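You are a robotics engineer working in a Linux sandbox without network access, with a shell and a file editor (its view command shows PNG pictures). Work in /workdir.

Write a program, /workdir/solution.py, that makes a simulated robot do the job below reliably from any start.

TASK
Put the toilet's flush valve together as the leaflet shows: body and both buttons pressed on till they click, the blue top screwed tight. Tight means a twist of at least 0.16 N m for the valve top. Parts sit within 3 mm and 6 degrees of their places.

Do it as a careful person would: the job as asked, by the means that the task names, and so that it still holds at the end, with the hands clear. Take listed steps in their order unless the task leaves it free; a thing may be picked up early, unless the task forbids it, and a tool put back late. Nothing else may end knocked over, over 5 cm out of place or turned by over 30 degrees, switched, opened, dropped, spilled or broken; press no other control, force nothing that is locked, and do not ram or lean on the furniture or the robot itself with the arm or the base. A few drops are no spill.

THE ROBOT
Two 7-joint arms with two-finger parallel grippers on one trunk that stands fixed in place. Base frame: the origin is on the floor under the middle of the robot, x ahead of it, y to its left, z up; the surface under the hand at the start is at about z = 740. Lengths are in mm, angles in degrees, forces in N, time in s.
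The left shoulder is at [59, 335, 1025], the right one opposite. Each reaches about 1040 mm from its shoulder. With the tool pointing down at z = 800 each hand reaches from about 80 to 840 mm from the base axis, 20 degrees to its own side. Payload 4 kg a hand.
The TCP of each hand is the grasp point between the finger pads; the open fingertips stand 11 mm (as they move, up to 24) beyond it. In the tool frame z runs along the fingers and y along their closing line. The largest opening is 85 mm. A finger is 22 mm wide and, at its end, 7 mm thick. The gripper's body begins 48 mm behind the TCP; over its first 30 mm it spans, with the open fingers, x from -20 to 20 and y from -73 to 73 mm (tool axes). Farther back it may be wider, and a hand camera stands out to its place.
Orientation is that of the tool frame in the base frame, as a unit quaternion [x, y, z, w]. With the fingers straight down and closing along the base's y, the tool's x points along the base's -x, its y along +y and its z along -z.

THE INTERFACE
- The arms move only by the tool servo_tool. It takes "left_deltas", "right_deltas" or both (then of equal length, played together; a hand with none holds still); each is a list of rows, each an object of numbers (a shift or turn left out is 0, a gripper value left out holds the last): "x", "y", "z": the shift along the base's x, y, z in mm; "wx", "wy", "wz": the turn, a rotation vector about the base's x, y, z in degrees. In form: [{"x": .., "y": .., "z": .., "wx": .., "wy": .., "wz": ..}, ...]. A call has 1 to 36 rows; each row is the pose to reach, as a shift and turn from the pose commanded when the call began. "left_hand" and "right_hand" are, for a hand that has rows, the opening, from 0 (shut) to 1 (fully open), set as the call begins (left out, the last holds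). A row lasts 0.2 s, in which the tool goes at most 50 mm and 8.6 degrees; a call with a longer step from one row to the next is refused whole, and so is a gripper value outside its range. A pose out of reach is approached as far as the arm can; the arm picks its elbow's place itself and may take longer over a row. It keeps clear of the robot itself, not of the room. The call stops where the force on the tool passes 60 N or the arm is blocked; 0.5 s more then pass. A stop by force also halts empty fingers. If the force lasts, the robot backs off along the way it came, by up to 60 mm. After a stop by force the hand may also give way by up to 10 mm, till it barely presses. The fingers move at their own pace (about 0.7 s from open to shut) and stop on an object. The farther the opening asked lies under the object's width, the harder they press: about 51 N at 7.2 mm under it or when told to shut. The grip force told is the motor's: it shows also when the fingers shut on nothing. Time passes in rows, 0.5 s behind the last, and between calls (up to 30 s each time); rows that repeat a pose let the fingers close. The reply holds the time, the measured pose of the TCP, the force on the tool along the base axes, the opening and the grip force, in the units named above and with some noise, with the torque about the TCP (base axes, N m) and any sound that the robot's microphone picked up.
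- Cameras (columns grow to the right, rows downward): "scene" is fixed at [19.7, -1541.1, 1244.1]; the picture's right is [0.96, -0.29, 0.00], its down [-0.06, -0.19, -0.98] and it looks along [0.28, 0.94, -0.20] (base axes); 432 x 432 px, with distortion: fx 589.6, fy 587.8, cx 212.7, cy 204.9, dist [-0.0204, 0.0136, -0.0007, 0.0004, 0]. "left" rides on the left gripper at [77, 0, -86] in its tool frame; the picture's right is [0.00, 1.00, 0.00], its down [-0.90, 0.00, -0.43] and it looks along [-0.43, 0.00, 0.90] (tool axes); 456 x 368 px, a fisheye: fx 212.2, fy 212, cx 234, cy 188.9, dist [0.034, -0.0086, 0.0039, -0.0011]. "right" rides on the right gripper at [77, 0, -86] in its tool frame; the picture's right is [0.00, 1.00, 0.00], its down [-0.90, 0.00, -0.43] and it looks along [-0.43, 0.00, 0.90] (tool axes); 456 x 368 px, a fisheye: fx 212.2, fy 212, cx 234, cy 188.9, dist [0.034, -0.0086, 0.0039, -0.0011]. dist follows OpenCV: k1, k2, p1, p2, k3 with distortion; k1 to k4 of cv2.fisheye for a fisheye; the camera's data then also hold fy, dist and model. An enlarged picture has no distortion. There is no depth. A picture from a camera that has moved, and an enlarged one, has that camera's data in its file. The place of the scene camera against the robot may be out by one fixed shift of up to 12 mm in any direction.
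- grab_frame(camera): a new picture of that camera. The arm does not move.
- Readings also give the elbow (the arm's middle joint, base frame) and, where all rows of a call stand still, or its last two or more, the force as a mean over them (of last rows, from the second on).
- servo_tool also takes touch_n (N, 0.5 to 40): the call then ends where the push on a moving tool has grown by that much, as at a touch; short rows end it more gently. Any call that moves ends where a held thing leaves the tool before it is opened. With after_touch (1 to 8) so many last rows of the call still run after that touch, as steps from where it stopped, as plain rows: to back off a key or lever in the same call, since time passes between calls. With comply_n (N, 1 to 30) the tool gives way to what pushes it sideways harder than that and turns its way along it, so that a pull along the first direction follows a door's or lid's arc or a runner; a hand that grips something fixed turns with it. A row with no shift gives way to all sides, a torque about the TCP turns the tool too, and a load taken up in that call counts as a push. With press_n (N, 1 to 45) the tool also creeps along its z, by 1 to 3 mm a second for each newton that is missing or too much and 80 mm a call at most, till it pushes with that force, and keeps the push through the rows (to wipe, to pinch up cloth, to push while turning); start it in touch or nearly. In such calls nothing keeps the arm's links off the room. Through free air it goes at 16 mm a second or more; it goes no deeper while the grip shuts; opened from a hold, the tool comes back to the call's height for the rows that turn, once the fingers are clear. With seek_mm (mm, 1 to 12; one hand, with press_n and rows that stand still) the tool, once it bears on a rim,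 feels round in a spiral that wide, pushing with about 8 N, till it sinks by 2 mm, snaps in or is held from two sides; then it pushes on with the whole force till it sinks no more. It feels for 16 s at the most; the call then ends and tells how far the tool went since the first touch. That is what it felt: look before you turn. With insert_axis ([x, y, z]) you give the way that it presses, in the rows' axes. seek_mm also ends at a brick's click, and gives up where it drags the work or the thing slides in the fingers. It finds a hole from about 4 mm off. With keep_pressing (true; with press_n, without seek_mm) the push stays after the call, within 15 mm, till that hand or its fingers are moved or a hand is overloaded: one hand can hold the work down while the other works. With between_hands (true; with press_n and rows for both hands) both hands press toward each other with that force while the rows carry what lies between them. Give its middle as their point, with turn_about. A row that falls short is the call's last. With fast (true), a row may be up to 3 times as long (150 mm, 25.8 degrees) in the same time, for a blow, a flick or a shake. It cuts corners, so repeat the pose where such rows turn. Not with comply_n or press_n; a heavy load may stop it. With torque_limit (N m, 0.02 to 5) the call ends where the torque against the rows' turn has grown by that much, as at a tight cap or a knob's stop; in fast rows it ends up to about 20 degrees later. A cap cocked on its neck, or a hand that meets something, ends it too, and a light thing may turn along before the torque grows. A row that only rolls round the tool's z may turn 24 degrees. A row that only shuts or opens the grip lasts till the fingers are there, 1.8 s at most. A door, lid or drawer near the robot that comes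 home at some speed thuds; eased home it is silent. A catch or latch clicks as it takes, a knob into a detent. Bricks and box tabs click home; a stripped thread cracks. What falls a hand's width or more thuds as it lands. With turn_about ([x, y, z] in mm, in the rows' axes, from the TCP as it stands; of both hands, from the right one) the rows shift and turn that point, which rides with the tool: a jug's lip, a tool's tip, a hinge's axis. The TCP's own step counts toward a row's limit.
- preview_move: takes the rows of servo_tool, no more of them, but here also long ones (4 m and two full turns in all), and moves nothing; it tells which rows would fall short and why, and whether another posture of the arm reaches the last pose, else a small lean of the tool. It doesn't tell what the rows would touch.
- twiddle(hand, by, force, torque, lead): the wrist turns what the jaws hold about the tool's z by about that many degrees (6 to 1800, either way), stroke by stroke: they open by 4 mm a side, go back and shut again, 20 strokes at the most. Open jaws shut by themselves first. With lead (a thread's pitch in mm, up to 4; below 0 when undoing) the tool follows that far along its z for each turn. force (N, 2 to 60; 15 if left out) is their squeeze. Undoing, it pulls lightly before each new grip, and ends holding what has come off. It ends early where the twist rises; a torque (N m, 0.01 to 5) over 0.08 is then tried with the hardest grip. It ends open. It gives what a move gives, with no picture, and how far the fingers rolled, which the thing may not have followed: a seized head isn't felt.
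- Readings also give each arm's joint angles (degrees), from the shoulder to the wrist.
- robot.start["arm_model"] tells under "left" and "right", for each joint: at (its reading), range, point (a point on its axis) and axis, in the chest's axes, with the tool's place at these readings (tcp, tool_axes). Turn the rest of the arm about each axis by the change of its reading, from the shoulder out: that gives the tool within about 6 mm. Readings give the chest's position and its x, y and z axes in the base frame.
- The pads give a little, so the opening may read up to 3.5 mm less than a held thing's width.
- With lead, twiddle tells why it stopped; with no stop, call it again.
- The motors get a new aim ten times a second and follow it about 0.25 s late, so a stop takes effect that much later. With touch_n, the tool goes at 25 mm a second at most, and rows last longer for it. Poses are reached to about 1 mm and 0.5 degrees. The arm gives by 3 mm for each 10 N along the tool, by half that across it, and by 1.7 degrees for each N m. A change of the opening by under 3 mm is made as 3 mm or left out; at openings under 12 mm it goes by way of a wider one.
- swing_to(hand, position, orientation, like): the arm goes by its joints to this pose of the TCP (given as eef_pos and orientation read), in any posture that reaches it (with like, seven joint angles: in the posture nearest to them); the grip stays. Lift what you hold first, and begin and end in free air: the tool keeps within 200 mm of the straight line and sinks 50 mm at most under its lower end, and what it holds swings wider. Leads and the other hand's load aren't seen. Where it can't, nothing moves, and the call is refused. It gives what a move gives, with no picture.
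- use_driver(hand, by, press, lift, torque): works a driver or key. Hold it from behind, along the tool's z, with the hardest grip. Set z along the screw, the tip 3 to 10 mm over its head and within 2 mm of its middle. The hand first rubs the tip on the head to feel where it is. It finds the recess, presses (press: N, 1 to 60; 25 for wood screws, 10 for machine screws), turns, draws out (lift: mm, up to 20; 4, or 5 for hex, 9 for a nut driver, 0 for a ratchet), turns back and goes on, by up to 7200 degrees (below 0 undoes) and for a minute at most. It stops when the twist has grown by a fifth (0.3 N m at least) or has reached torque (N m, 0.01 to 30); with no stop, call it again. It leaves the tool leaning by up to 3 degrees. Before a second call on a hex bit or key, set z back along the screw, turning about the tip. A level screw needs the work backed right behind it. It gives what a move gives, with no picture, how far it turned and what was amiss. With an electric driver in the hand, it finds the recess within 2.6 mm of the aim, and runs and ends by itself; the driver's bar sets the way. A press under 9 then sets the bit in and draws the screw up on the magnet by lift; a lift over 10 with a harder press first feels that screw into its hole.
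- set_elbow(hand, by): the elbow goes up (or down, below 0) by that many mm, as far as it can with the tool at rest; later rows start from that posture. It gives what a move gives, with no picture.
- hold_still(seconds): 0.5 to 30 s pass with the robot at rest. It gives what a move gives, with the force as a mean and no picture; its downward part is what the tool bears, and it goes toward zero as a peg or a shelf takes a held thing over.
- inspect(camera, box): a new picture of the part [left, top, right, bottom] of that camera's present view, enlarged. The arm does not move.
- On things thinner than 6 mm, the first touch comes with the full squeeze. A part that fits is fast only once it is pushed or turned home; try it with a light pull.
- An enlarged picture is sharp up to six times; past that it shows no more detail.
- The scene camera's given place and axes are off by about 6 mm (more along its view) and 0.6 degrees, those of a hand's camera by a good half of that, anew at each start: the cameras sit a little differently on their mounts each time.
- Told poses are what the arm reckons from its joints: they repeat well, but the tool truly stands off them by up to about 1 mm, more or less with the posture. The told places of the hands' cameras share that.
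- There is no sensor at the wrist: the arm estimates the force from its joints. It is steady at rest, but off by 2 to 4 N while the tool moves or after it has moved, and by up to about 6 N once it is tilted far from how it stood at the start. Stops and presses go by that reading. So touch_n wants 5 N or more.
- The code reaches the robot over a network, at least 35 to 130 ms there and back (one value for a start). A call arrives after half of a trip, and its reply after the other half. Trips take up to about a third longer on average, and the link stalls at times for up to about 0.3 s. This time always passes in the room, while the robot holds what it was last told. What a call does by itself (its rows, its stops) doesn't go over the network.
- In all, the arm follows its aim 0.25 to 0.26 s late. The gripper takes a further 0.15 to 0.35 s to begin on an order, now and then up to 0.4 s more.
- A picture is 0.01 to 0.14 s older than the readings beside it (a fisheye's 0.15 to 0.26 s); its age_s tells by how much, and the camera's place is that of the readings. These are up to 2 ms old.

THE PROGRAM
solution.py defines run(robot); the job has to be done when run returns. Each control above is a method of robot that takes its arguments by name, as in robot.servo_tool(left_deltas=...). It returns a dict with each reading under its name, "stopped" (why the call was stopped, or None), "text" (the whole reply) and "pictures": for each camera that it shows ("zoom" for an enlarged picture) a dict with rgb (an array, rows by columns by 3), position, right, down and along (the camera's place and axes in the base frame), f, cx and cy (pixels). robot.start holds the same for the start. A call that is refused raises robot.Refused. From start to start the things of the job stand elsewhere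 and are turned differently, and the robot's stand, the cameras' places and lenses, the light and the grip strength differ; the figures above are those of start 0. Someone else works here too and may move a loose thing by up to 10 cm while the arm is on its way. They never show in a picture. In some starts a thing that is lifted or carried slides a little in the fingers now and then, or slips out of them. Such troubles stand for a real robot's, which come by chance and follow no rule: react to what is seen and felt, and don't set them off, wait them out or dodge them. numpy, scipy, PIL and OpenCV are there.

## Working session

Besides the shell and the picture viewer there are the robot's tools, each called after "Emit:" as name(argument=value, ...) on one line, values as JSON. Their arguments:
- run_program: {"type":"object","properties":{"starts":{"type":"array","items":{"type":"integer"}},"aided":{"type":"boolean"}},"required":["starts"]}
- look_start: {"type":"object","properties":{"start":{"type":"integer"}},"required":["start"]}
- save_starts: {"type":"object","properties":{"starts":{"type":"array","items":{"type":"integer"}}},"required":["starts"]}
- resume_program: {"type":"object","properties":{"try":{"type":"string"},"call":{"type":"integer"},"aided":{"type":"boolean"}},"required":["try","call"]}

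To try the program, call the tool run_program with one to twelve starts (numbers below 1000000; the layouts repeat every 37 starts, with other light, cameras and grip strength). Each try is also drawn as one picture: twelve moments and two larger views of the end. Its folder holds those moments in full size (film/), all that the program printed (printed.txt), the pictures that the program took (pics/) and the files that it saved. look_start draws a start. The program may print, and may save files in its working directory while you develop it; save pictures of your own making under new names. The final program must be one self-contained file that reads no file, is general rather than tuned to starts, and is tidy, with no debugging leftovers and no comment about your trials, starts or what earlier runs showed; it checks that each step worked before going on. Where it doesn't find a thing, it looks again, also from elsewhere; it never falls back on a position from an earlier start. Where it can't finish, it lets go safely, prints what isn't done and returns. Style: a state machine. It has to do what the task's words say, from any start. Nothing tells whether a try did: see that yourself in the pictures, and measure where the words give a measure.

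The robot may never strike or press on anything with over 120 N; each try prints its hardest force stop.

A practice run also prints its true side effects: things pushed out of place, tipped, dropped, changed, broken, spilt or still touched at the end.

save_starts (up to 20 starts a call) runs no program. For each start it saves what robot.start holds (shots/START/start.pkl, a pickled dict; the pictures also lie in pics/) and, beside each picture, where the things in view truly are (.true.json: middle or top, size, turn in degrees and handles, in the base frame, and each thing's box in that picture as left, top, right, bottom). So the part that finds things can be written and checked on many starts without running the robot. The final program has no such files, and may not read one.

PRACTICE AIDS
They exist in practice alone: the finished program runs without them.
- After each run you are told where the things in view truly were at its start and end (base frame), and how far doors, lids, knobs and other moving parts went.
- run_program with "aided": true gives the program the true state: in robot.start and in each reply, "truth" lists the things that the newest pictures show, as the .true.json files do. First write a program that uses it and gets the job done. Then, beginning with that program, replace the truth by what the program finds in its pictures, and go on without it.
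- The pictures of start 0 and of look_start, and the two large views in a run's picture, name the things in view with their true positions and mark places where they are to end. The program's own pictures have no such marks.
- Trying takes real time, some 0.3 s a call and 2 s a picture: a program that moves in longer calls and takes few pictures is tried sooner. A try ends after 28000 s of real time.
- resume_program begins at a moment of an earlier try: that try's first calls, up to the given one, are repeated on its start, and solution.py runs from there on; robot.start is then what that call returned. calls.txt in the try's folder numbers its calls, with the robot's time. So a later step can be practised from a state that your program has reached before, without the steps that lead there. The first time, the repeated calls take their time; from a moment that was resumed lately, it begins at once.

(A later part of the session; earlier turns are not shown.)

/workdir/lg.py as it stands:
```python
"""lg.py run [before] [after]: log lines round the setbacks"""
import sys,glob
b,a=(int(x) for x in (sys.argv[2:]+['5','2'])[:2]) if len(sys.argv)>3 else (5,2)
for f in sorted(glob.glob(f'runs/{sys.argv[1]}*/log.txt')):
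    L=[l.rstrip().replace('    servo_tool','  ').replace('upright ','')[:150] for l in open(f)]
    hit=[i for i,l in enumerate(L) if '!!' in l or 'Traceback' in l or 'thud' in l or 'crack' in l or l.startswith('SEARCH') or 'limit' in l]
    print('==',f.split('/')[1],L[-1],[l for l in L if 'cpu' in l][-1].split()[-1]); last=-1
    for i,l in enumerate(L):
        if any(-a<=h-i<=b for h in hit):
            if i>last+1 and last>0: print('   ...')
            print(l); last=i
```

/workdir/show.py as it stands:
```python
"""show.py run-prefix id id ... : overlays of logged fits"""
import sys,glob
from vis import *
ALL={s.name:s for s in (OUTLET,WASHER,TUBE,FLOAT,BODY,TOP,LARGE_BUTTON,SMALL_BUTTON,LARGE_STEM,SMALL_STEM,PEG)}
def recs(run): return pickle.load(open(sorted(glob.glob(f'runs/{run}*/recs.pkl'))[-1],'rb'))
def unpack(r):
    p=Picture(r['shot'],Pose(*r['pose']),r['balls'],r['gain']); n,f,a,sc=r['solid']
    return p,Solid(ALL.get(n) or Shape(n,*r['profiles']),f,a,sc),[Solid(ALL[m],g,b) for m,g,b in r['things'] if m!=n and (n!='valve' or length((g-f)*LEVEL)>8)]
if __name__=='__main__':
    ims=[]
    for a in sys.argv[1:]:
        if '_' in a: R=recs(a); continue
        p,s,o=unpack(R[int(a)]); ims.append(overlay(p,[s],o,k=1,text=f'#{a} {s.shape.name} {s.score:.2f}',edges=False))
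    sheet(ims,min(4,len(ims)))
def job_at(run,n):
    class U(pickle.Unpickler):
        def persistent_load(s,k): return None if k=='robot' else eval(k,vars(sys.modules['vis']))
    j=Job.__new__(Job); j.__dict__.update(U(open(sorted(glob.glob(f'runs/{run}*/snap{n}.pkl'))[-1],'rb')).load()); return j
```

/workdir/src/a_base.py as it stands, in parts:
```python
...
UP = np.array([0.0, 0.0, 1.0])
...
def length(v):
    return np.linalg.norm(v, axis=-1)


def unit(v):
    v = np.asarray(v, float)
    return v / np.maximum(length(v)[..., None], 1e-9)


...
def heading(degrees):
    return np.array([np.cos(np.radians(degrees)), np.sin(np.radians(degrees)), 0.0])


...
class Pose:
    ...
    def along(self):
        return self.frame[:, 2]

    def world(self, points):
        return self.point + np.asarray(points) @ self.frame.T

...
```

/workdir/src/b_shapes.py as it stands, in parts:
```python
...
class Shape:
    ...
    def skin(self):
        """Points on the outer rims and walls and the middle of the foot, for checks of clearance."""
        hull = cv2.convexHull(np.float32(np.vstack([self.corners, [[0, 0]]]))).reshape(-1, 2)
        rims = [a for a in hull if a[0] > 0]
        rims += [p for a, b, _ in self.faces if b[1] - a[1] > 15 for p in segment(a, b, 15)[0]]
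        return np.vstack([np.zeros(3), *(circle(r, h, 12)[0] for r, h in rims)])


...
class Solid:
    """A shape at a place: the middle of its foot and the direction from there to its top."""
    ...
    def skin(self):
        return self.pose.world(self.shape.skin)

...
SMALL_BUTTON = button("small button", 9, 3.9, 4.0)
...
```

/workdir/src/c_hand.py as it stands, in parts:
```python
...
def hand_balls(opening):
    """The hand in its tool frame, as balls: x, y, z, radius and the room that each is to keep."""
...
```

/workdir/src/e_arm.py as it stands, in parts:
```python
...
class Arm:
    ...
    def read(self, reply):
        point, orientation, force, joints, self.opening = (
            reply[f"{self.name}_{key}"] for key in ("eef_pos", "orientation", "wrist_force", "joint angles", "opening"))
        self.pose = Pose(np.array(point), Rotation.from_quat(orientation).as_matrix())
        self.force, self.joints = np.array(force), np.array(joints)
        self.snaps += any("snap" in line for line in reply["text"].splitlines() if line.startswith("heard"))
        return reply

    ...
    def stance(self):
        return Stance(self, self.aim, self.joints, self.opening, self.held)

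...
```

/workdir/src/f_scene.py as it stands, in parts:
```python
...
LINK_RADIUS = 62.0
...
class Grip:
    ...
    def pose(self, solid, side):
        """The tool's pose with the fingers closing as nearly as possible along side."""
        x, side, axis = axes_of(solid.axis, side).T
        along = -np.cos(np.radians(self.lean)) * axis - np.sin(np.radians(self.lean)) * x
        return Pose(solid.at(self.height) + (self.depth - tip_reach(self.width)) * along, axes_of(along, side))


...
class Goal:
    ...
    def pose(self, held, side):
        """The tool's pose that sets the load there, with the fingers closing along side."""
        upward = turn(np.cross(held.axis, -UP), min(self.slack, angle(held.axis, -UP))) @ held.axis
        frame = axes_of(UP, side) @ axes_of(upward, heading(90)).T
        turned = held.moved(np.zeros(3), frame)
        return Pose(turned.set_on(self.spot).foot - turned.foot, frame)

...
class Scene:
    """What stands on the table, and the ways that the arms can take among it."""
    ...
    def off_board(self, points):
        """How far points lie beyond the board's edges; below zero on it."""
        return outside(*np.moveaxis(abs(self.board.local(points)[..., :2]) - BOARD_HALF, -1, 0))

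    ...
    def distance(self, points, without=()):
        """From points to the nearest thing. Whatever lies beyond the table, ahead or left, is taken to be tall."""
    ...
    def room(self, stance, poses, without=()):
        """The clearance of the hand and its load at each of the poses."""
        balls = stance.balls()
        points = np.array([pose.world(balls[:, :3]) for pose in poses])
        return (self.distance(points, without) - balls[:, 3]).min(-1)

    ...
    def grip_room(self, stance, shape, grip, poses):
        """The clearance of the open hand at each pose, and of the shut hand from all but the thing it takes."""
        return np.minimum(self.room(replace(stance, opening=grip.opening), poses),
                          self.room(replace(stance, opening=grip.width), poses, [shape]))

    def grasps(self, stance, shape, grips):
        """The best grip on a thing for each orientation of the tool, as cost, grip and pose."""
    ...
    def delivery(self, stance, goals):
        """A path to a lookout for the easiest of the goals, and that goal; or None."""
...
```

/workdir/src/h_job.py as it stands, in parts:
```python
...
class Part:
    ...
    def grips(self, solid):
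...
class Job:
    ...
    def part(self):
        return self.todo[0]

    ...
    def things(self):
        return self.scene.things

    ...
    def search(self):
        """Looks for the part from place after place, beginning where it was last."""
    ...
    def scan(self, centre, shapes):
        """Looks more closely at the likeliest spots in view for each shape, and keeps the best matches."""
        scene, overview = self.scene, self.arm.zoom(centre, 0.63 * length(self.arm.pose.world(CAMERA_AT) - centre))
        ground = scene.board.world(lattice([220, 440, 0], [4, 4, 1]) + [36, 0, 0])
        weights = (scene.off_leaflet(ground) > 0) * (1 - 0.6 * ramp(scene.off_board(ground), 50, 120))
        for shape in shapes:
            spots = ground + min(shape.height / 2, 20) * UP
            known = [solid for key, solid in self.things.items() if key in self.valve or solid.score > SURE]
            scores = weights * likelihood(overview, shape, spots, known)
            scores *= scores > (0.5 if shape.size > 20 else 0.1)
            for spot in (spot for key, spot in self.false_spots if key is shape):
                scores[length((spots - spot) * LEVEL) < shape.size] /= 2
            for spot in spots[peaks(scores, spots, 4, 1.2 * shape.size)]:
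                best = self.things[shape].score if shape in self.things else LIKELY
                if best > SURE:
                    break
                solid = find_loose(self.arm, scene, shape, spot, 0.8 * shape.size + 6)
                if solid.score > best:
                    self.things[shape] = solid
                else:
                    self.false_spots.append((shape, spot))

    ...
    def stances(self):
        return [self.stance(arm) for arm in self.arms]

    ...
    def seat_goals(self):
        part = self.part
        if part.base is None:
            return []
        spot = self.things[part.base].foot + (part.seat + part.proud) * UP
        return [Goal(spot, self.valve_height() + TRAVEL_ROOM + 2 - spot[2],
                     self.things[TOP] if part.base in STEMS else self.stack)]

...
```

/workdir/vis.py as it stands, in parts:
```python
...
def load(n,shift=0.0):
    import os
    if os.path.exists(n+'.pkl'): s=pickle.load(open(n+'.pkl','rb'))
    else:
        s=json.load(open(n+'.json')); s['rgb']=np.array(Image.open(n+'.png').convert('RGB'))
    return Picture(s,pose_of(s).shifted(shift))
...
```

Emit:
run_program(starts=[38,3,4,5], aided=true)

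```text
start 38: the program ran to its end; ended at 418 s after 268 calls; force stops 0; side effects: none; picture: runs/020_start38/film.png
truly, at the start (base frame, mm): valve outlet middle [534.0, -158.0, 784.0], turned 43.0 degrees; outlet washer middle [494.0, 24.0, 759.0], turned -92.0 degrees; lift tube middle [427.0, -105.0, 790.0], turned -77.0 degrees; ring float middle [527.0, 118.0, 765.0], turned -92.0 degrees; valve body middle [691.0, -7.0, 777.0], turned 95.0 degrees; valve top middle [564.0, -365.0, 762.0], turned -134.0 degrees; large flush button middle [696.0, -213.0, 756.0], turned 113.0 degrees; small flush button middle [552.0, 30.0, 756.0], turned 76.0 degrees; flush valve board middle [560.0, -98.0, 752.0], turned -92.0 degrees
truly, at the end (base frame, mm): valve outlet middle [535.0, -163.0, 784.0], turned 40.0 degrees; outlet washer middle [536.0, -163.0, 781.0], turned -90.0 degrees; lift tube middle [535.0, -163.0, 826.0], turned -78.0 degrees; ring float middle [536.0, -164.0, 805.0], turned -101.0 degrees; valve body middle [535.0, -163.0, 818.0], turned 173.0 degrees; valve top middle [535.0, -163.0, 875.0], turned -142.0 degrees; large flush button middle [545.0, -155.0, 888.0], turned 134.0 degrees; small flush button middle [523.0, -173.0, 888.0], turned 120.0 degrees
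truly, parts that move: brown carton right top flap turns from 90 (shut) to 0 (open) degrees: -0 at the start, -0 to -0 on the way, -0 at the end; brown carton back wall turns from 90 (shut) to 0 (open) degrees: 178 at the start, 178 to 178 on the way, 178 at the end; brown carton back top flap turns from 90 (shut) to 0 (open) degrees: 0 at the start, 0 to 0 on the way, 0 at the end
tube, picking up: it lies otherwise than it seemed
top, choosing a grip: no arm can take it
The valve is assembled.

start 3: the program ran to its end; ended at 477 s after 314 calls; force stops 0; side effects: none; picture: runs/020_start3/film.png
truly, at the start (base frame, mm): valve outlet middle [516.0, 26.0, 784.0], turned -117.0 degrees; outlet washer middle [439.0, 178.0, 759.0], turned -90.0 degrees; lift tube middle [618.0, 52.0, 790.0], turned 125.0 degrees; ring float middle [470.0, 272.0, 765.0], turned -90.0 degrees; valve body middle [612.0, -102.0, 777.0], turned 138.0 degrees; valve top middle [456.0, -112.0, 762.0], turned -91.0 degrees; large flush button middle [341.0, -105.0, 749.0], turned -166.0 degrees; small flush button middle [436.0, 49.0, 756.0], turned 30.0 degrees; flush valve board middle [509.0, 57.0, 752.0], turned -90.0 degrees
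truly, at the end (base frame, mm): valve outlet middle [518.0, 28.0, 784.0], turned -122.0 degrees; outlet washer middle [518.0, 28.0, 781.0], turned -95.0 degrees; lift tube middle [518.0, 28.0, 826.0], turned 113.0 degrees; ring float middle [519.0, 28.0, 805.0], turned -100.0 degrees; valve body middle [518.0, 28.0, 818.0], turned -146.0 degrees; valve top middle [518.0, 28.0, 875.0], turned -100.0 degrees; large flush button middle [520.0, 40.0, 888.0], turned -113.0 degrees; small flush button middle [515.0, 13.0, 888.0], turned 19.0 degrees
washer, choosing a grip: no arm can take it
body, pressing: it did not click
large button, picking up: it lies otherwise than it seemed
The valve is assembled.

start 4: the program ran to its end; ended at 581 s after 356 calls; force stops 0; side effects: none; picture: runs/020_start4/film.png
truly, at the start (base frame, mm): valve outlet middle [440.0, 135.0, 784.0], turned 147.0 degrees; outlet washer middle [389.0, 237.0, 759.0], turned -91.0 degrees; lift tube middle [558.0, 227.0, 790.0], turned 139.0 degrees; ring float middle [421.0, 332.0, 765.0], turned -91.0 degrees; valve body middle [580.0, 59.0, 777.0], turned 40.0 degrees; valve top middle [539.0, -116.0, 762.0], turned 149.0 degrees; large flush button middle [298.0, -117.0, 754.0], turned -19.0 degrees; small flush button middle [298.0, 132.0, 749.0], turned -87.0 degrees; flush valve leaflet middle [785.0, -38.0, 873.0], turned -82.0 degrees; flush valve board middle [456.0, 116.0, 752.0], turned -91.0 degrees
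truly, at the end (base frame, mm): valve outlet middle [435.0, 144.0, 784.0], turned 145.0 degrees; outlet washer middle [435.0, 143.0, 781.0], turned -101.0 degrees; lift tube middle [435.0, 144.0, 826.0], turned 133.0 degrees; ring float middle [435.0, 144.0, 805.0], turned -96.0 degrees; valve body middle [435.0, 144.0, 818.0], turned 48.0 degrees; valve top middle [435.0, 144.0, 875.0], turned 153.0 degrees; large flush button middle [446.0, 138.0, 888.0], turned -15.0 degrees; small flush button middle [421.0, 151.0, 888.0], turned 133.0 degrees
small button, picking up: it lies otherwise than it seemed
small button, choosing a grip: no arm can take it
small button, choosing a grip: no arm can take it
small button, choosing a grip: no arm can take it
small button, choosing a grip: no arm can take it
small button, picking up: it lies otherwise than it seemed
small button, choosing a grip: no arm can take it
small button, choosing a grip: no arm can take it
The valve is assembled.

start 5: the program ran to its end; ended at 523 s after 361 calls; force stops 0; side effects: none; picture: runs/020_start5/film.png
truly, at the start (base frame, mm): valve outlet middle [497.0, -42.0, 784.0], turned -32.0 degrees; outlet washer middle [449.0, 64.0, 759.0], turned -93.0 degrees; lift tube middle [602.0, -3.0, 790.0], turned -54.0 degrees; ring float middle [483.0, 157.0, 765.0], turned -93.0 degrees; valve body middle [616.0, -290.0, 777.0], turned 52.0 degrees; valve top middle [357.0, -175.0, 762.0], turned 115.0 degrees; large flush button middle [377.0, -300.0, 756.0], turned 36.0 degrees; small flush button middle [565.0, -154.0, 756.0], turned -74.0 degrees; flush valve board middle [513.0, -59.0, 752.0], turned -93.0 degrees; flush valve leaflet middle [812.0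, -231.0, 873.0], turned -87.0 degrees
truly, at the end (base frame, mm): valve outlet middle [502.0, -47.0, 784.0], turned -38.0 degrees; outlet washer middle [501.0, -47.0, 781.0], turned -103.0 degrees; lift tube middle [502.0, -47.0, 826.0], turned -53.0 degrees; ring float middle [503.0, -47.0, 805.0], turned -96.0 degrees; valve body middle [502.0, -47.0, 818.0], turned -118.0 degrees; valve top middle [502.0, -47.0, 875.0], turned 113.0 degrees; large flush button middle [506.0, -58.0, 888.0], turned 31.0 degrees; small flush button middle [495.0, -32.0, 888.0], turned -76.0 degrees
washer, setting down: there is no way to a free spot
washer, setting down: there is no way to a free spot
tube, picking up: it is not where it was
body, inserting: the right arm was stopped on its way
The valve is assembled.
```

```bash
cd /workdir && python3 lg.py 020 4 1 | head -90
```

```text
== 020_start3 end t 476.7 cpu=44
  #18 load washer 0.90 [478.0,121.0,776.0] err [0.3,0.7,-0.9] tilt 0.4/0
   r touch was asked; the commanded [477.9,120.5,770.2] F [-0.0,0.0,2.0] op 42.3 17.0
  #19 loose washer 0.88 [479.0,121.0,750.0] err [0.7,0.6,-0.9] tilt 0.2/0
CHOOSE washer t=56 cpu=18
  !! no arm can take it snap 1
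RECOVER washer t=56 cpu=18
CHOOSE washer t=60 cpu=18
SEARCH washer t=60 cpu=18
  #20 loose washer 0.78 [479.0,120.0,751.0] err [1.2,0.3,0.2] tilt 0.6/0
   ...
PRESS body t=181 cpu=27
  #41 valve 0.33 [520.0,25.0,812.0] err [0.8,-1.1,1.2]
   l touch was asked; the commanded [520.7,24.5,895.6] F [-1.0,-0.0,3.0] op 42.3 0.7
   l the held thing left the tool;  [519.8,24.7,895.6] F [-0.0,1.0,1.0] op 42.1 0.1
  !! it did not click snap 2
RECOVER body t=197 cpu=27
   ...
  #68 small button 0.76 [515.0,13.0,887.0] err [0.0,0.5,-0.7] tilt 0.4/0
CHOOSE large button t=420 cpu=38
PICK large button t=420 cpu=39 right lean 0 h 11 d 7
  #69 loose large button 0.83 [341.0,-104.0,747.0] err [0.0,0.6,-1.6] tilt 0.3/0
  !! it lies otherwise than it seemed snap 3
RECOVER large button t=426 cpu=40
== 020_start38 end t 418.1 cpu=44
  #18 washer 0.87 [535.0,-157.0,781.0] err [0.5,0.0,-0.3] tilt 0.6/0
CHOOSE tube t=58 cpu=17
PICK tube t=58 cpu=20 right lean -135 h 45 d 14
  #19 loose tube 0.77 [427.0,-104.0,789.0] err [-0.5,0.7,-1.2] tilt 1.1/0
  !! it lies otherwise than it seemed snap 0
RECOVER tube t=66 cpu=21
   ...
CHECK body t=178 cpu=29
  #36 valve 0.46 [535.0,-159.0,807.0] err [0.4,0.9,-0.9]
  #37 body 0.58 [535.0,-160.0,819.0] err [0.1,0.5,1.4] tilt 0.4/0
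CHOOSE top t=178 cpu=29
  !! no arm can take it snap 1
RECOVER top t=178 cpu=30
CHOOSE top t=181 cpu=30
SEARCH top t=181 cpu=30
  #38 loose top 0.72 [565.0,-364.0,758.0] err [0.6,0.8,1.1] tilt 0.6/0
== 020_start4 end t 580.6 cpu=114
  #51 small stem 0.58 [422.0,148.0,883.0]
CHOOSE small button t=335 cpu=36
PICK small button t=335 cpu=37 right lean -60 h 11 d 4
  #52 loose small button 0.47 [297.0,133.0,748.0] err [-0.6,0.7,-0.6] tilt 90.9/90
  !! it lies otherwise than it seemed snap 0
RECOVER small button t=347 cpu=38
CHOOSE small button t=350 cpu=38
  !! no arm can take it snap 1
RECOVER small button t=350 cpu=40
CHOOSE small button t=354 cpu=40
SEARCH small button t=354 cpu=40
  #53 loose small button 0.46 [298.0,130.0,748.0] err [-0.2,-1.7,-0.7] tilt 90.1/90
  #54 loose small button 0.22 [388.0,233.0,759.0] err [90.5,101.4,10.4] tilt 147.5/90
  #55 loose small button 0.44 [298.0,130.0,748.0] err [-0.4,-1.8,-1.1] tilt 89.7/90
  #56 loose small button 0.14 [385.0,231.0,757.0] err [87.3,99.1,7.8] tilt 93.9/90
CHOOSE small button t=362 cpu=43
  !! no arm can take it snap 2
RECOVER small button t=362 cpu=44
CHOOSE small button t=368 cpu=44
SEARCH small button t=368 cpu=44
  #57 loose small button 0.41 [298.0,130.0,749.0] err [-0.2,-1.5,-0.5] tilt 90.4/90
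  #58 loose small button 0.16 [386.0,231.0,758.0] err [87.8,98.9,8.8] tilt 94.4/90
  #59 loose small button 0.20 [387.0,230.0,757.0] err [89.0,98.3,8.2] tilt 91.5/90
  #60 loose small button 0.14 [385.0,232.0,758.0] err [87.2,99.8,9.4] tilt 96.0/90
CHOOSE small button t=369 cpu=46
  !! no arm can take it snap 3
RECOVER small button t=369 cpu=48
CHOOSE small button t=375 cpu=48
SEARCH small button t=375 cpu=48
  #61 loose small button 0.38 [298.0,130.0,749.0] err [-0.3,-1.6,-0.3] tilt 90.5/90
  #62 loose small button 0.25 [263.0,283.0,749.0] err [-35.2,150.6,0.0] tilt 88.7/90
  #63 loose small button 0.51 [298.0,131.0,747.0] err [-0.3,-1.4,-1.6] tilt 90.2/90
CHOOSE small button t=376 cpu=50
  !! no arm can take it snap 4
RECOVER small button t=376 cpu=52
CHOOSE small button t=382 cpu=52
SEARCH small button t=382 cpu=52
  #64 loose small button 0.43 [298.0,130.0,749.0] err [-0.3,-1.7,0.1] tilt 90.3/90
   ...
  #67 loose small button 0.17 [387.0,230.0,757.0] err [89.1,98.2,7.6] tilt 89.9/90
CHOOSE small button t=383 cpu=55
PICK small button t=383 cpu=67 right lean 90 h 11 d 4
  #68 loose small button 0.75 [299.0,132.0,747.0] err [1.2,0.4,-2.0] tilt 89.7/90
  !! it lies otherwise than it seemed snap 5
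RECOVER small button t=407 cpu=68
CHOOSE small button t=411 cpu=68
  !! no arm can take it snap 6
RECOVER small button t=411 cpu=69
```

```bash
cd /workdir && python3 lg.py 020_start5 4 1 | cut -c1-130; cat > why.py <<'E'
from show import *
import vis
from collections import Counter
def why(fn):
    """counts where Scene.follow / route give up"""
    C=Counter(); of=Scene.follow
    def follow(self,stance,path,room=None):
        r=of(self,stance,path,room)
        if r is None:
            course=stance.arm.chain.follow(stance.joints,path)
            if room is not None and of(self,stance,path,None) is not None: k='room'
            elif course is None:
                n=next(i for i in range(1,len(path)+1) if stance.arm.chain.follow(stance.joints,path[:i]) is None); k='joints'+('@0' if n<3 else '')
            else:
                links=np.concatenate([stance.arm.chain.links(j) for j in course[:0:-2]])
                k='links' if self.distance(links).min()<LINK_RADIUS else 'arms'
        else: k='ok'
        C[stance.arm.name[0]+':'+k+('+load' if stance.held else '')]+=1; return r
    Scene.follow=follow
    try: r=fn()
    except Setback as e: r=e
    Scene.follow=of; return r,dict(C)
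def state(j):
    for a in j.arms: print(' ',a.name,np.round(a.pose.point),'J',np.round(a.joints),'op',a.opening,'room',np.round(j.scene.room(a.stance,[a.pose]),1))
def refill(j):
    s=j.part.shape
    if s not in j.things: j.things[s]=Solid(s,j.last_seen[s]-s.height/2*UP,UP)
E
python3 - <<'E'
from why import *
for run,n in (('020_start3',1),('020_start38',1)):
    j=job_at(run,n); refill(j); print(run,j.part.shape.name); state(j); print(why(j.choose))
for run,n in (('020_start3',0),('020_start5',0)):
    j=job_at(run,n); print(run,j.part.shape.name); state(j); print(why(lambda: j.scene.delivery(j.stance(j.arm),j.seat_goals())))
print(j.arms[0].chain.low,j.arms[0].chain.high)
E
```

```text
== 020_start5 end t 522.6 cpu=62
   r  [448.5,63.0,777.8] F [2.0,1.0,0.0] op 42.3 16.1
INSERT washer t=55 cpu=25
SET_DOWN washer t=55 cpu=25
   r touch was asked; the commanded [448.3,63.1,777.7] F [2.0,-0.0,2.0] op 42.3 15.8
  !! there is no way to a free spot snap 1
RECOVER washer t=60 cpu=25
CHOOSE washer t=62 cpu=25
SEARCH washer t=62 cpu=25
  #28 loose washer 0.73 [448.0,63.0,759.0] err [0.4,-1.0,-0.2] tilt 0.5/0
   ...
   r  [448.7,63.5,778.5] F [1.0,-1.0,0.0] op 42.3 15.0
INSERT washer t=74 cpu=26
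SET_DOWN washer t=74 cpu=26
   r touch was asked; the commanded [448.4,64.0,778.2] F [1.0,-0.0,0.0] op 42.3 15.5
  !! there is no way to a free spot snap 3
RECOVER washer t=79 cpu=27
CHOOSE washer t=81 cpu=27
SEARCH washer t=81 cpu=27
  #30 loose washer 0.80 [449.0,63.0,758.0] err [0.2,-0.9,-0.7] tilt 0.5/0
   ...
  #35 washer 0.84 [497.0,-44.0,782.0] err [0.3,-0.9,0.5] tilt 0.4/0
CHOOSE tube t=107 cpu=29
PICK tube t=107 cpu=29 right lean 0 h 66 d 14
  #36 loose tube 0.22 [601.0,-4.0,786.0] err [-0.7,-1.0,-3.9] tilt 0.1/0
  !! it is not where it was snap 4
RECOVER tube t=111 cpu=30
CHOOSE tube t=114 cpu=30
SEARCH tube t=114 cpu=30
  #37 loose tube 0.21 [333.0,157.0,764.0] err [-268.9,160.0,-26.2] tilt 96.2/0
   ...
  #55 loose body 0.70 [609.0,-284.0,776.0] err [-0.2,-0.7,-0.6] tilt 89.9/90
   r  [629.6,-262.3,782.0] F [-1.0,-0.0,1.0] op 57.1 40.7
INSERT body t=188 cpu=41
   r the held thing left the tool;  [454.2,-230.1,902.1] F [-2.0,-2.0,1.0] op 49.3 0.2
  !! the right arm was stopped on its way snap 5
RECOVER body t=190 cpu=41
CHECK body t=192 cpu=41
  #56 valve 0.69 [500.0,-44.0,808.0] err [-0.7,-1.7,-0.4]
  #57 body 0.32 [500.0,-41.0,809.0] err [16.3,210.9,7.1] tilt 0.2/0
CHOOSE body t=195 cpu=42
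SEARCH body t=195 cpu=42
  #58 loose body 0.21 [751.0,-374.0,796.0] err [267.3,-122.5,-6.1] tilt 50.1/0
020_start3 top
  left [ 472.  463. 1068.] J [  0.  18.  26.  83.  -8.  82. 116.] op 69.5 room [102.1]
  right [ 537. -160.  931.] J [26. 32. 10. 84. -6. 64. 76.] op 42.9 room [36.9]
(<State.PICK: 'picking up'>, {'r:ok': 2, 'r:ok+load': 4, 'r:room+load': 2})
020_start38 top
  left [ 472.  463. 1068.] J [  0.  18.  26.  83.  -8.  82. 116.] op 69.5 room [102.1]
  right [ 537. -160.  931.] J [26. 32. 10. 84. -6. 64. 76.] op 42.9 room [36.9]
(<State.PICK: 'picking up'>, {'r:ok': 2, 'r:ok+load': 4, 'r:room+load': 2})
020_start3 tube
  left [ 473.  463. 1068.] J [-20.  17.  -2.  82.   0.  81. 108.] op 50.4 room [97.2]
  right [ 443. -173.  853.] J [-22.  45. -23. 105. -33.  54. 134.] op 38.1 room [42.6]Traceback (most recent call last):
  File "<stdin>", line 5, in <module>
  File "/workdir/why.py", line 20, in why
    try: r=fn()
           ~~^^
  File "<stdin>", line 5, in <lambda>
  File "/workdir/src/f_scene.py", line 229, in delivery
    choices = [(goal, goal.pose(stance.held, heading(yaw))) for goal, yaw in product(goals, range(0, 360, 15))]
                      ~~~~~~~~~^^^^^^^^^^^^^^^^^^^^^^^^^^^
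  File "/workdir/src/f_scene.py", line 49, in pose
    upward = turn(np.cross(held.axis, -UP), min(self.slack, angle(held.axis, -UP))) @ held.axis
                           ^^^^^^^^^
AttributeError: 'NoneType' object has no attribute 'axis'
```

```bash
cd /workdir && sed -i "s|sorted(glob.glob(f'runs/{run}\*/snap{n}.pkl'))\[-1\]|f'runs/{run}/snap{n}.pkl'|; s|sorted(glob.glob(f'runs/{run}\*/recs.pkl'))\[-1\]|sorted(glob.glob(f'runs/{run}*/recs.pkl'),key=len)[0]|" show.py && python3 - <<'E'
s=open('why.py').read(); s=s[:s.index('def refill')]+'''def refill(j,run):
    s=j.part.shape
    if s not in j.things:
        c=[Solid(s,*r['solid'][1:]) for r in recs(run) if r['solid'][0]==s.name]; j.things[s]=min(c,key=lambda x:length(x.middle-j.last_seen[s]))
    print('  at',np.round(j.things[s].middle,1),'axis',np.round(j.things[s].axis,3),'bottom',j.things[s].skin[:,2].min().round(1))
'''
open('why.py','w').write(s)
E
python3 - <<'E'
from why import *
for run,n in (('020_start3',1),('020_start38',1),('020_start4',1),('020_start4',3)):
    j=job_at(run,n); print(run,j.part.shape.name); refill(j,run); state(j); print(why(j.choose))
    sh=j.part.shape; refill(j,run); print('  grasps',[len(j.scene.grasps(st,sh,j.part.grips(j.things[sh]))) for st in j.stances()])
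for run,n in (('020_start3',0),('020_start5',0)):
    j=job_at(run,n); print(run,j.part.shape.name); state(j); print(why(lambda: j.scene.delivery(j.stance(j.arm),j.seat_goals())))
print(j.arms[0].chain.low,j.arms[0].chain.high)
E
```

```text
020_start3 washer
  at [478.7 120.6 750.1] axis [0.001 0.003 1.   ] bottom 747.1
  left [ 473.  463. 1069.] J [-25.  18. -10.  82.   3.  81. 105.] op 50.4 room [132.1]
  right [478. 121. 807.] J [ 43.  55. -10.  66.   9.  60.  37.] op 55.7 room [35.1]
(Setback('no arm can take it'), {})
  at [478.7 120.6 750.1] axis [0.001 0.003 1.   ] bottom 747.1
  grasps [0, 0]
020_start38 top
  at [ 564.1 -367.5  751.4] axis [0.002 0.026 1.   ] bottom 741.2
  left [ 472.  463. 1068.] J [  0.  18.  26.  83.  -8.  82. 116.] op 69.5 room [102.1]
  right [ 537. -160.  931.] J [26. 32. 10. 84. -6. 64. 76.] op 42.9 room [36.9]
(Setback('no arm can take it'), {})
  at [ 564.1 -367.5  751.4] axis [0.002 0.026 1.   ] bottom 741.2
  grasps [0, 0]
020_start4 small button
  at [297.4 132.7 748.4] axis [-0.999 -0.051 -0.015] bottom 739.3
  left [ 472.  463. 1069.] J [-32.  18. -20.  82.   6.  81. 102.] op 84.4 room [178.1]
  right [270. 140. 810.] J [ 92.  49.  15.  88.  24.  54. -89.] op 35.5 room [34.3]
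(Setback('no arm can take it'), {})
  at [297.4 132.7 748.4] axis [-0.999 -0.051 -0.015] bottom 739.3
  grasps [0, 0]
020_start4 small button
  at [297.8 130.5 748.5] axis [-0.999 -0.046 -0.007] bottom 739.5
  left [298. 148. 956.] J [  2.   8. -39. 118.   6.  56.  46.] op 84.4 room [90.4]
  right [ 473. -462. 1069.] J [-23.  17.  -8.  82.   2.  81. 106.] op 35.5 room [305.5]
(Setback('no arm can take it'), {})
  at [297.8 130.5 748.5] axis [-0.999 -0.046 -0.007] bottom 739.5
  grasps [0, 0]
020_start3 washer
  left [ 473.  463. 1069.] J [-25.  18. -10.  82.   3.  81. 105.] op 50.4 room [132.1]
  right [439. 178. 801.] J [ 49.  58. -10.  59.  10.  64.  37.] op 42.3 room [14.8]
(None, {})
020_start5 washer
  left [ 473.  464. 1068.] J [-20.  17.  -3.  82.   1.  81. 107.] op 50.5 room [97.2]
  right [448.  63. 803.] J [41. 48. -7. 81.  7. 52. 43.] op 42.3 room [16.3]
(None, {})
[-169. -120. -169.   16. -169. -111. -169.] [169. 120. 169. 141. 169. 111. 169.]
```

```bash
cd /workdir && python3 - <<'E'
from why import *
run='020_start4'; j=job_at(run,1); refill(j,run); s=j.things[SMALL_BUTTON]; sc=j.scene
print('board',sc.board.point.round(1),'off',sc.off_board(s.middle).round(1))
for g in j.part.grips(s):
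    if g.opening>30 and g.lean in (90,-90,-60) :
        for side in (heading(90),heading(-90)):
            p=g.pose(s,side)
            if p.along[2]<0:
                b=hand_balls(round(g.opening)); d=sc.distance(p.world(b[:,:3]))-b[:,3]-b[:,4]; i=d.argmin()
                print(g.lean,g.height,g.depth,sc.grip_room(j.stance(j.arms[0]),SMALL_BUTTON,g,[p]).round(1),b[i].round(0),p.world(b[i,:3]).round(0))
E
python3 show.py 020_start5 36 57 020_start4 52 68
```

```text
  at [297.4 132.7 748.4] axis [-0.999 -0.051 -0.015] bottom 739.3
board [454.5 114.9 748. ] off 12.5
-60 11 7 [-2.] [ -8. -22.  20.   4.   0.] [289. 154. 743.]
-60 11 4 [0.6] [ -8. -22.  20.   4.   0.] [287. 154. 745.]
-60 8.5 7 [-2.2] [ 8. 22. 20.  4.  0.] [306. 112. 750.]
-60 8.5 4 [0.6] [ -8. -22.  20.   4.   0.] [290. 154. 745.]
-60 4 7 [-2.2] [ 0. 22. 20.  4.  0.] [304. 111. 747.]
-60 4 4 [0.2] [ 0. 22. 20.  4.  0.] [303. 111. 749.]
90 11 7 [-0.8] [ -8. -22.  20.   4.   0.] [304. 111. 746.]
-90 11 7 [-0.8] [ 8. 22. 20.  4.  0.] [304. 111. 746.]
90 11 4 [-0.4] [ -8. -22.  20.   4.   0.] [304. 111. 749.]
-90 11 4 [-0.4] [ 8. 22. 20.  4.  0.] [304. 111. 749.]
90 8.5 7 [-3.3] [ -8. -22.  20.   4.   0.] [306. 112. 746.]
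-90 8.5 7 [-3.3] [ 8. 22. 20.  4.  0.] [306. 112. 746.]
90 8.5 4 [-2.6] [ -8. -22.  20.   4.   0.] [306. 112. 749.]
-90 8.5 4 [-2.6] [ 8. 22. 20.  4.  0.] [306. 112. 749.]
90 4 7 [-6.4] [ -8. -22.  20.   4.   0.] [311. 112. 746.]
-90 4 7 [-6.4] [ 8. 22. 20.  4.  0.] [311. 112. 746.]
90 4 4 [-3.4] [-8. 22. 20.  4.  0.] [308. 155. 749.]
-90 4 4 [-3.4] [  8. -22.  20.   4.   0.] [308. 155. 749.]
```

View /workdir/m.png

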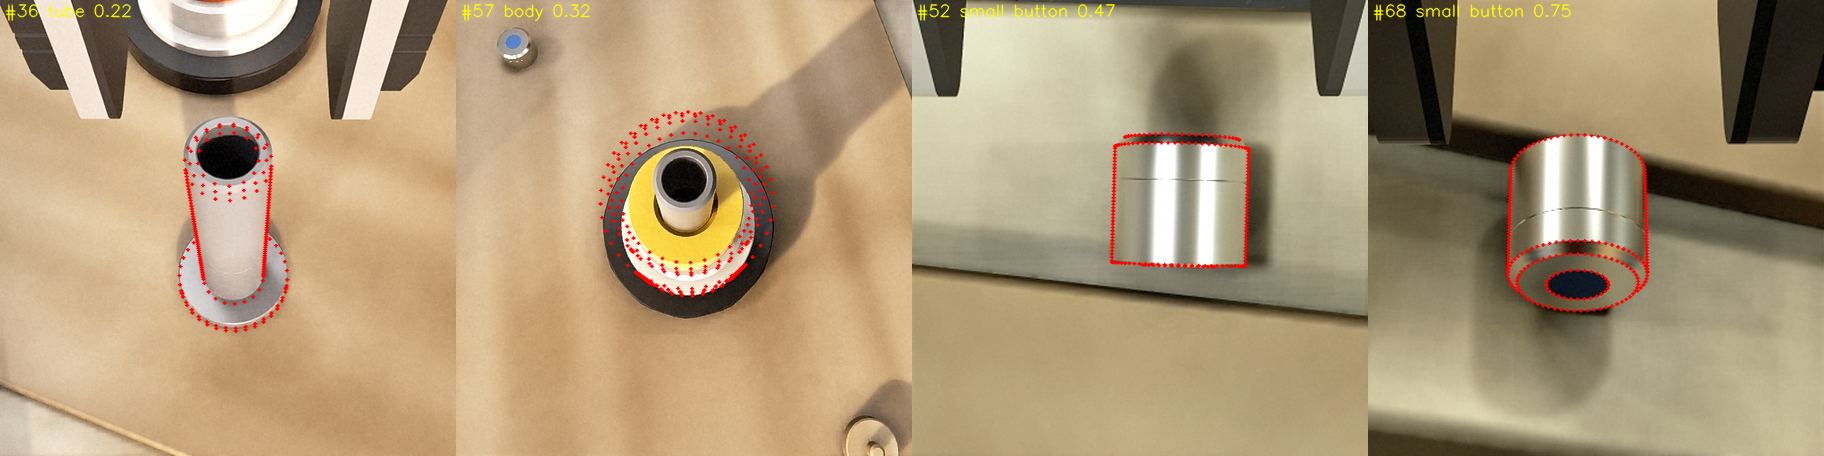

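```bash
cd /workdir && python3 - <<'E'
from show import *
from collections import defaultdict
D=defaultdict(list); V=[]
import re
for f in glob.glob('runs/0[12][0789]_*/recs.pkl'):
    R=pickle.load(open(f,'rb')); L=open(f.replace('recs.pkl','log.txt')).read()
    for i,r in enumerate(R):
        n,ft,a,sc=r['solid']; eye=r['pose'][0]
        if n=='valve' and sc>.4:
            m=re.search(rf'#{i} upright valve .*err (\[.*\])',L)
            if not m: continue
            tr=ft+36*a-np.array(eval(m.group(1))); h=max(c[1] for p in r['profiles'] for c in p)
            v=unit(ft+a*h/2-eye); top=ft+a*h; t=(748-ft[2])/v[2]
            V.append([length((x-tr)[:2]) for x in (ft,top,top+t*v,ft+a*h/2,ft+a*h/2+t*v)])
        if r['fn']=='find_loose' and sc>.5 and r['truth']:
            s=Solid(ALL[n],ft,a); m=s.middle+(5*a if n=='top' else 0); e=m-r['truth']['centre']; v=unit(m-eye)
            if length(e)<12: D[n,length(m-eye)<220].append([length(e[:2]),length((e-e[2]/v[2]*v)[:2]),e[2]])
for k in sorted(D): d=np.array(D[k]); print(k,len(d),np.sqrt((d[:,:2]**2).mean(0)).round(2),'dz',d[:,2].mean().round(1))
print('valve foot,top,top slid,mid,mid slid',len(V),np.sqrt((np.array(V)**2).mean(0)).round(2))
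E
```

```text
('body', np.False_) 8 [1.31 1.32] dz -0.5
('body', np.True_) 8 [1.06 1.13] dz -0.7
('float', np.False_) 7 [0.97 1.02] dz -1.1
('float', np.True_) 7 [1.09 1.15] dz -1.0
('large button', np.False_) 7 [3.02 1.38] dz 0.7
('large button', np.True_) 8 [1.07 1.19] dz -0.6
('outlet', np.False_) 7 [1.16 1.12] dz 0.3
('small button', np.False_) 7 [2.37 1.2 ] dz 0.8
('small button', np.True_) 10 [1.1  1.52] dz -0.6
('top', np.False_) 7 [1.34 1.32] dz -0.4
('top', np.True_) 7 [0.99 1.1 ] dz 0.2
('tube', np.False_) 7 [3.11 1.74] dz -3.5
('tube', np.True_) 6 [0.92 0.62] dz -1.3
('washer', np.False_) 11 [1.2  1.22] dz -0.6
('washer', np.True_) 14 [0.74 0.72] dz -0.5
valve foot,top,top slid,mid,mid slid 176 [1.21 1.19 1.32 1.14 1.28]
```

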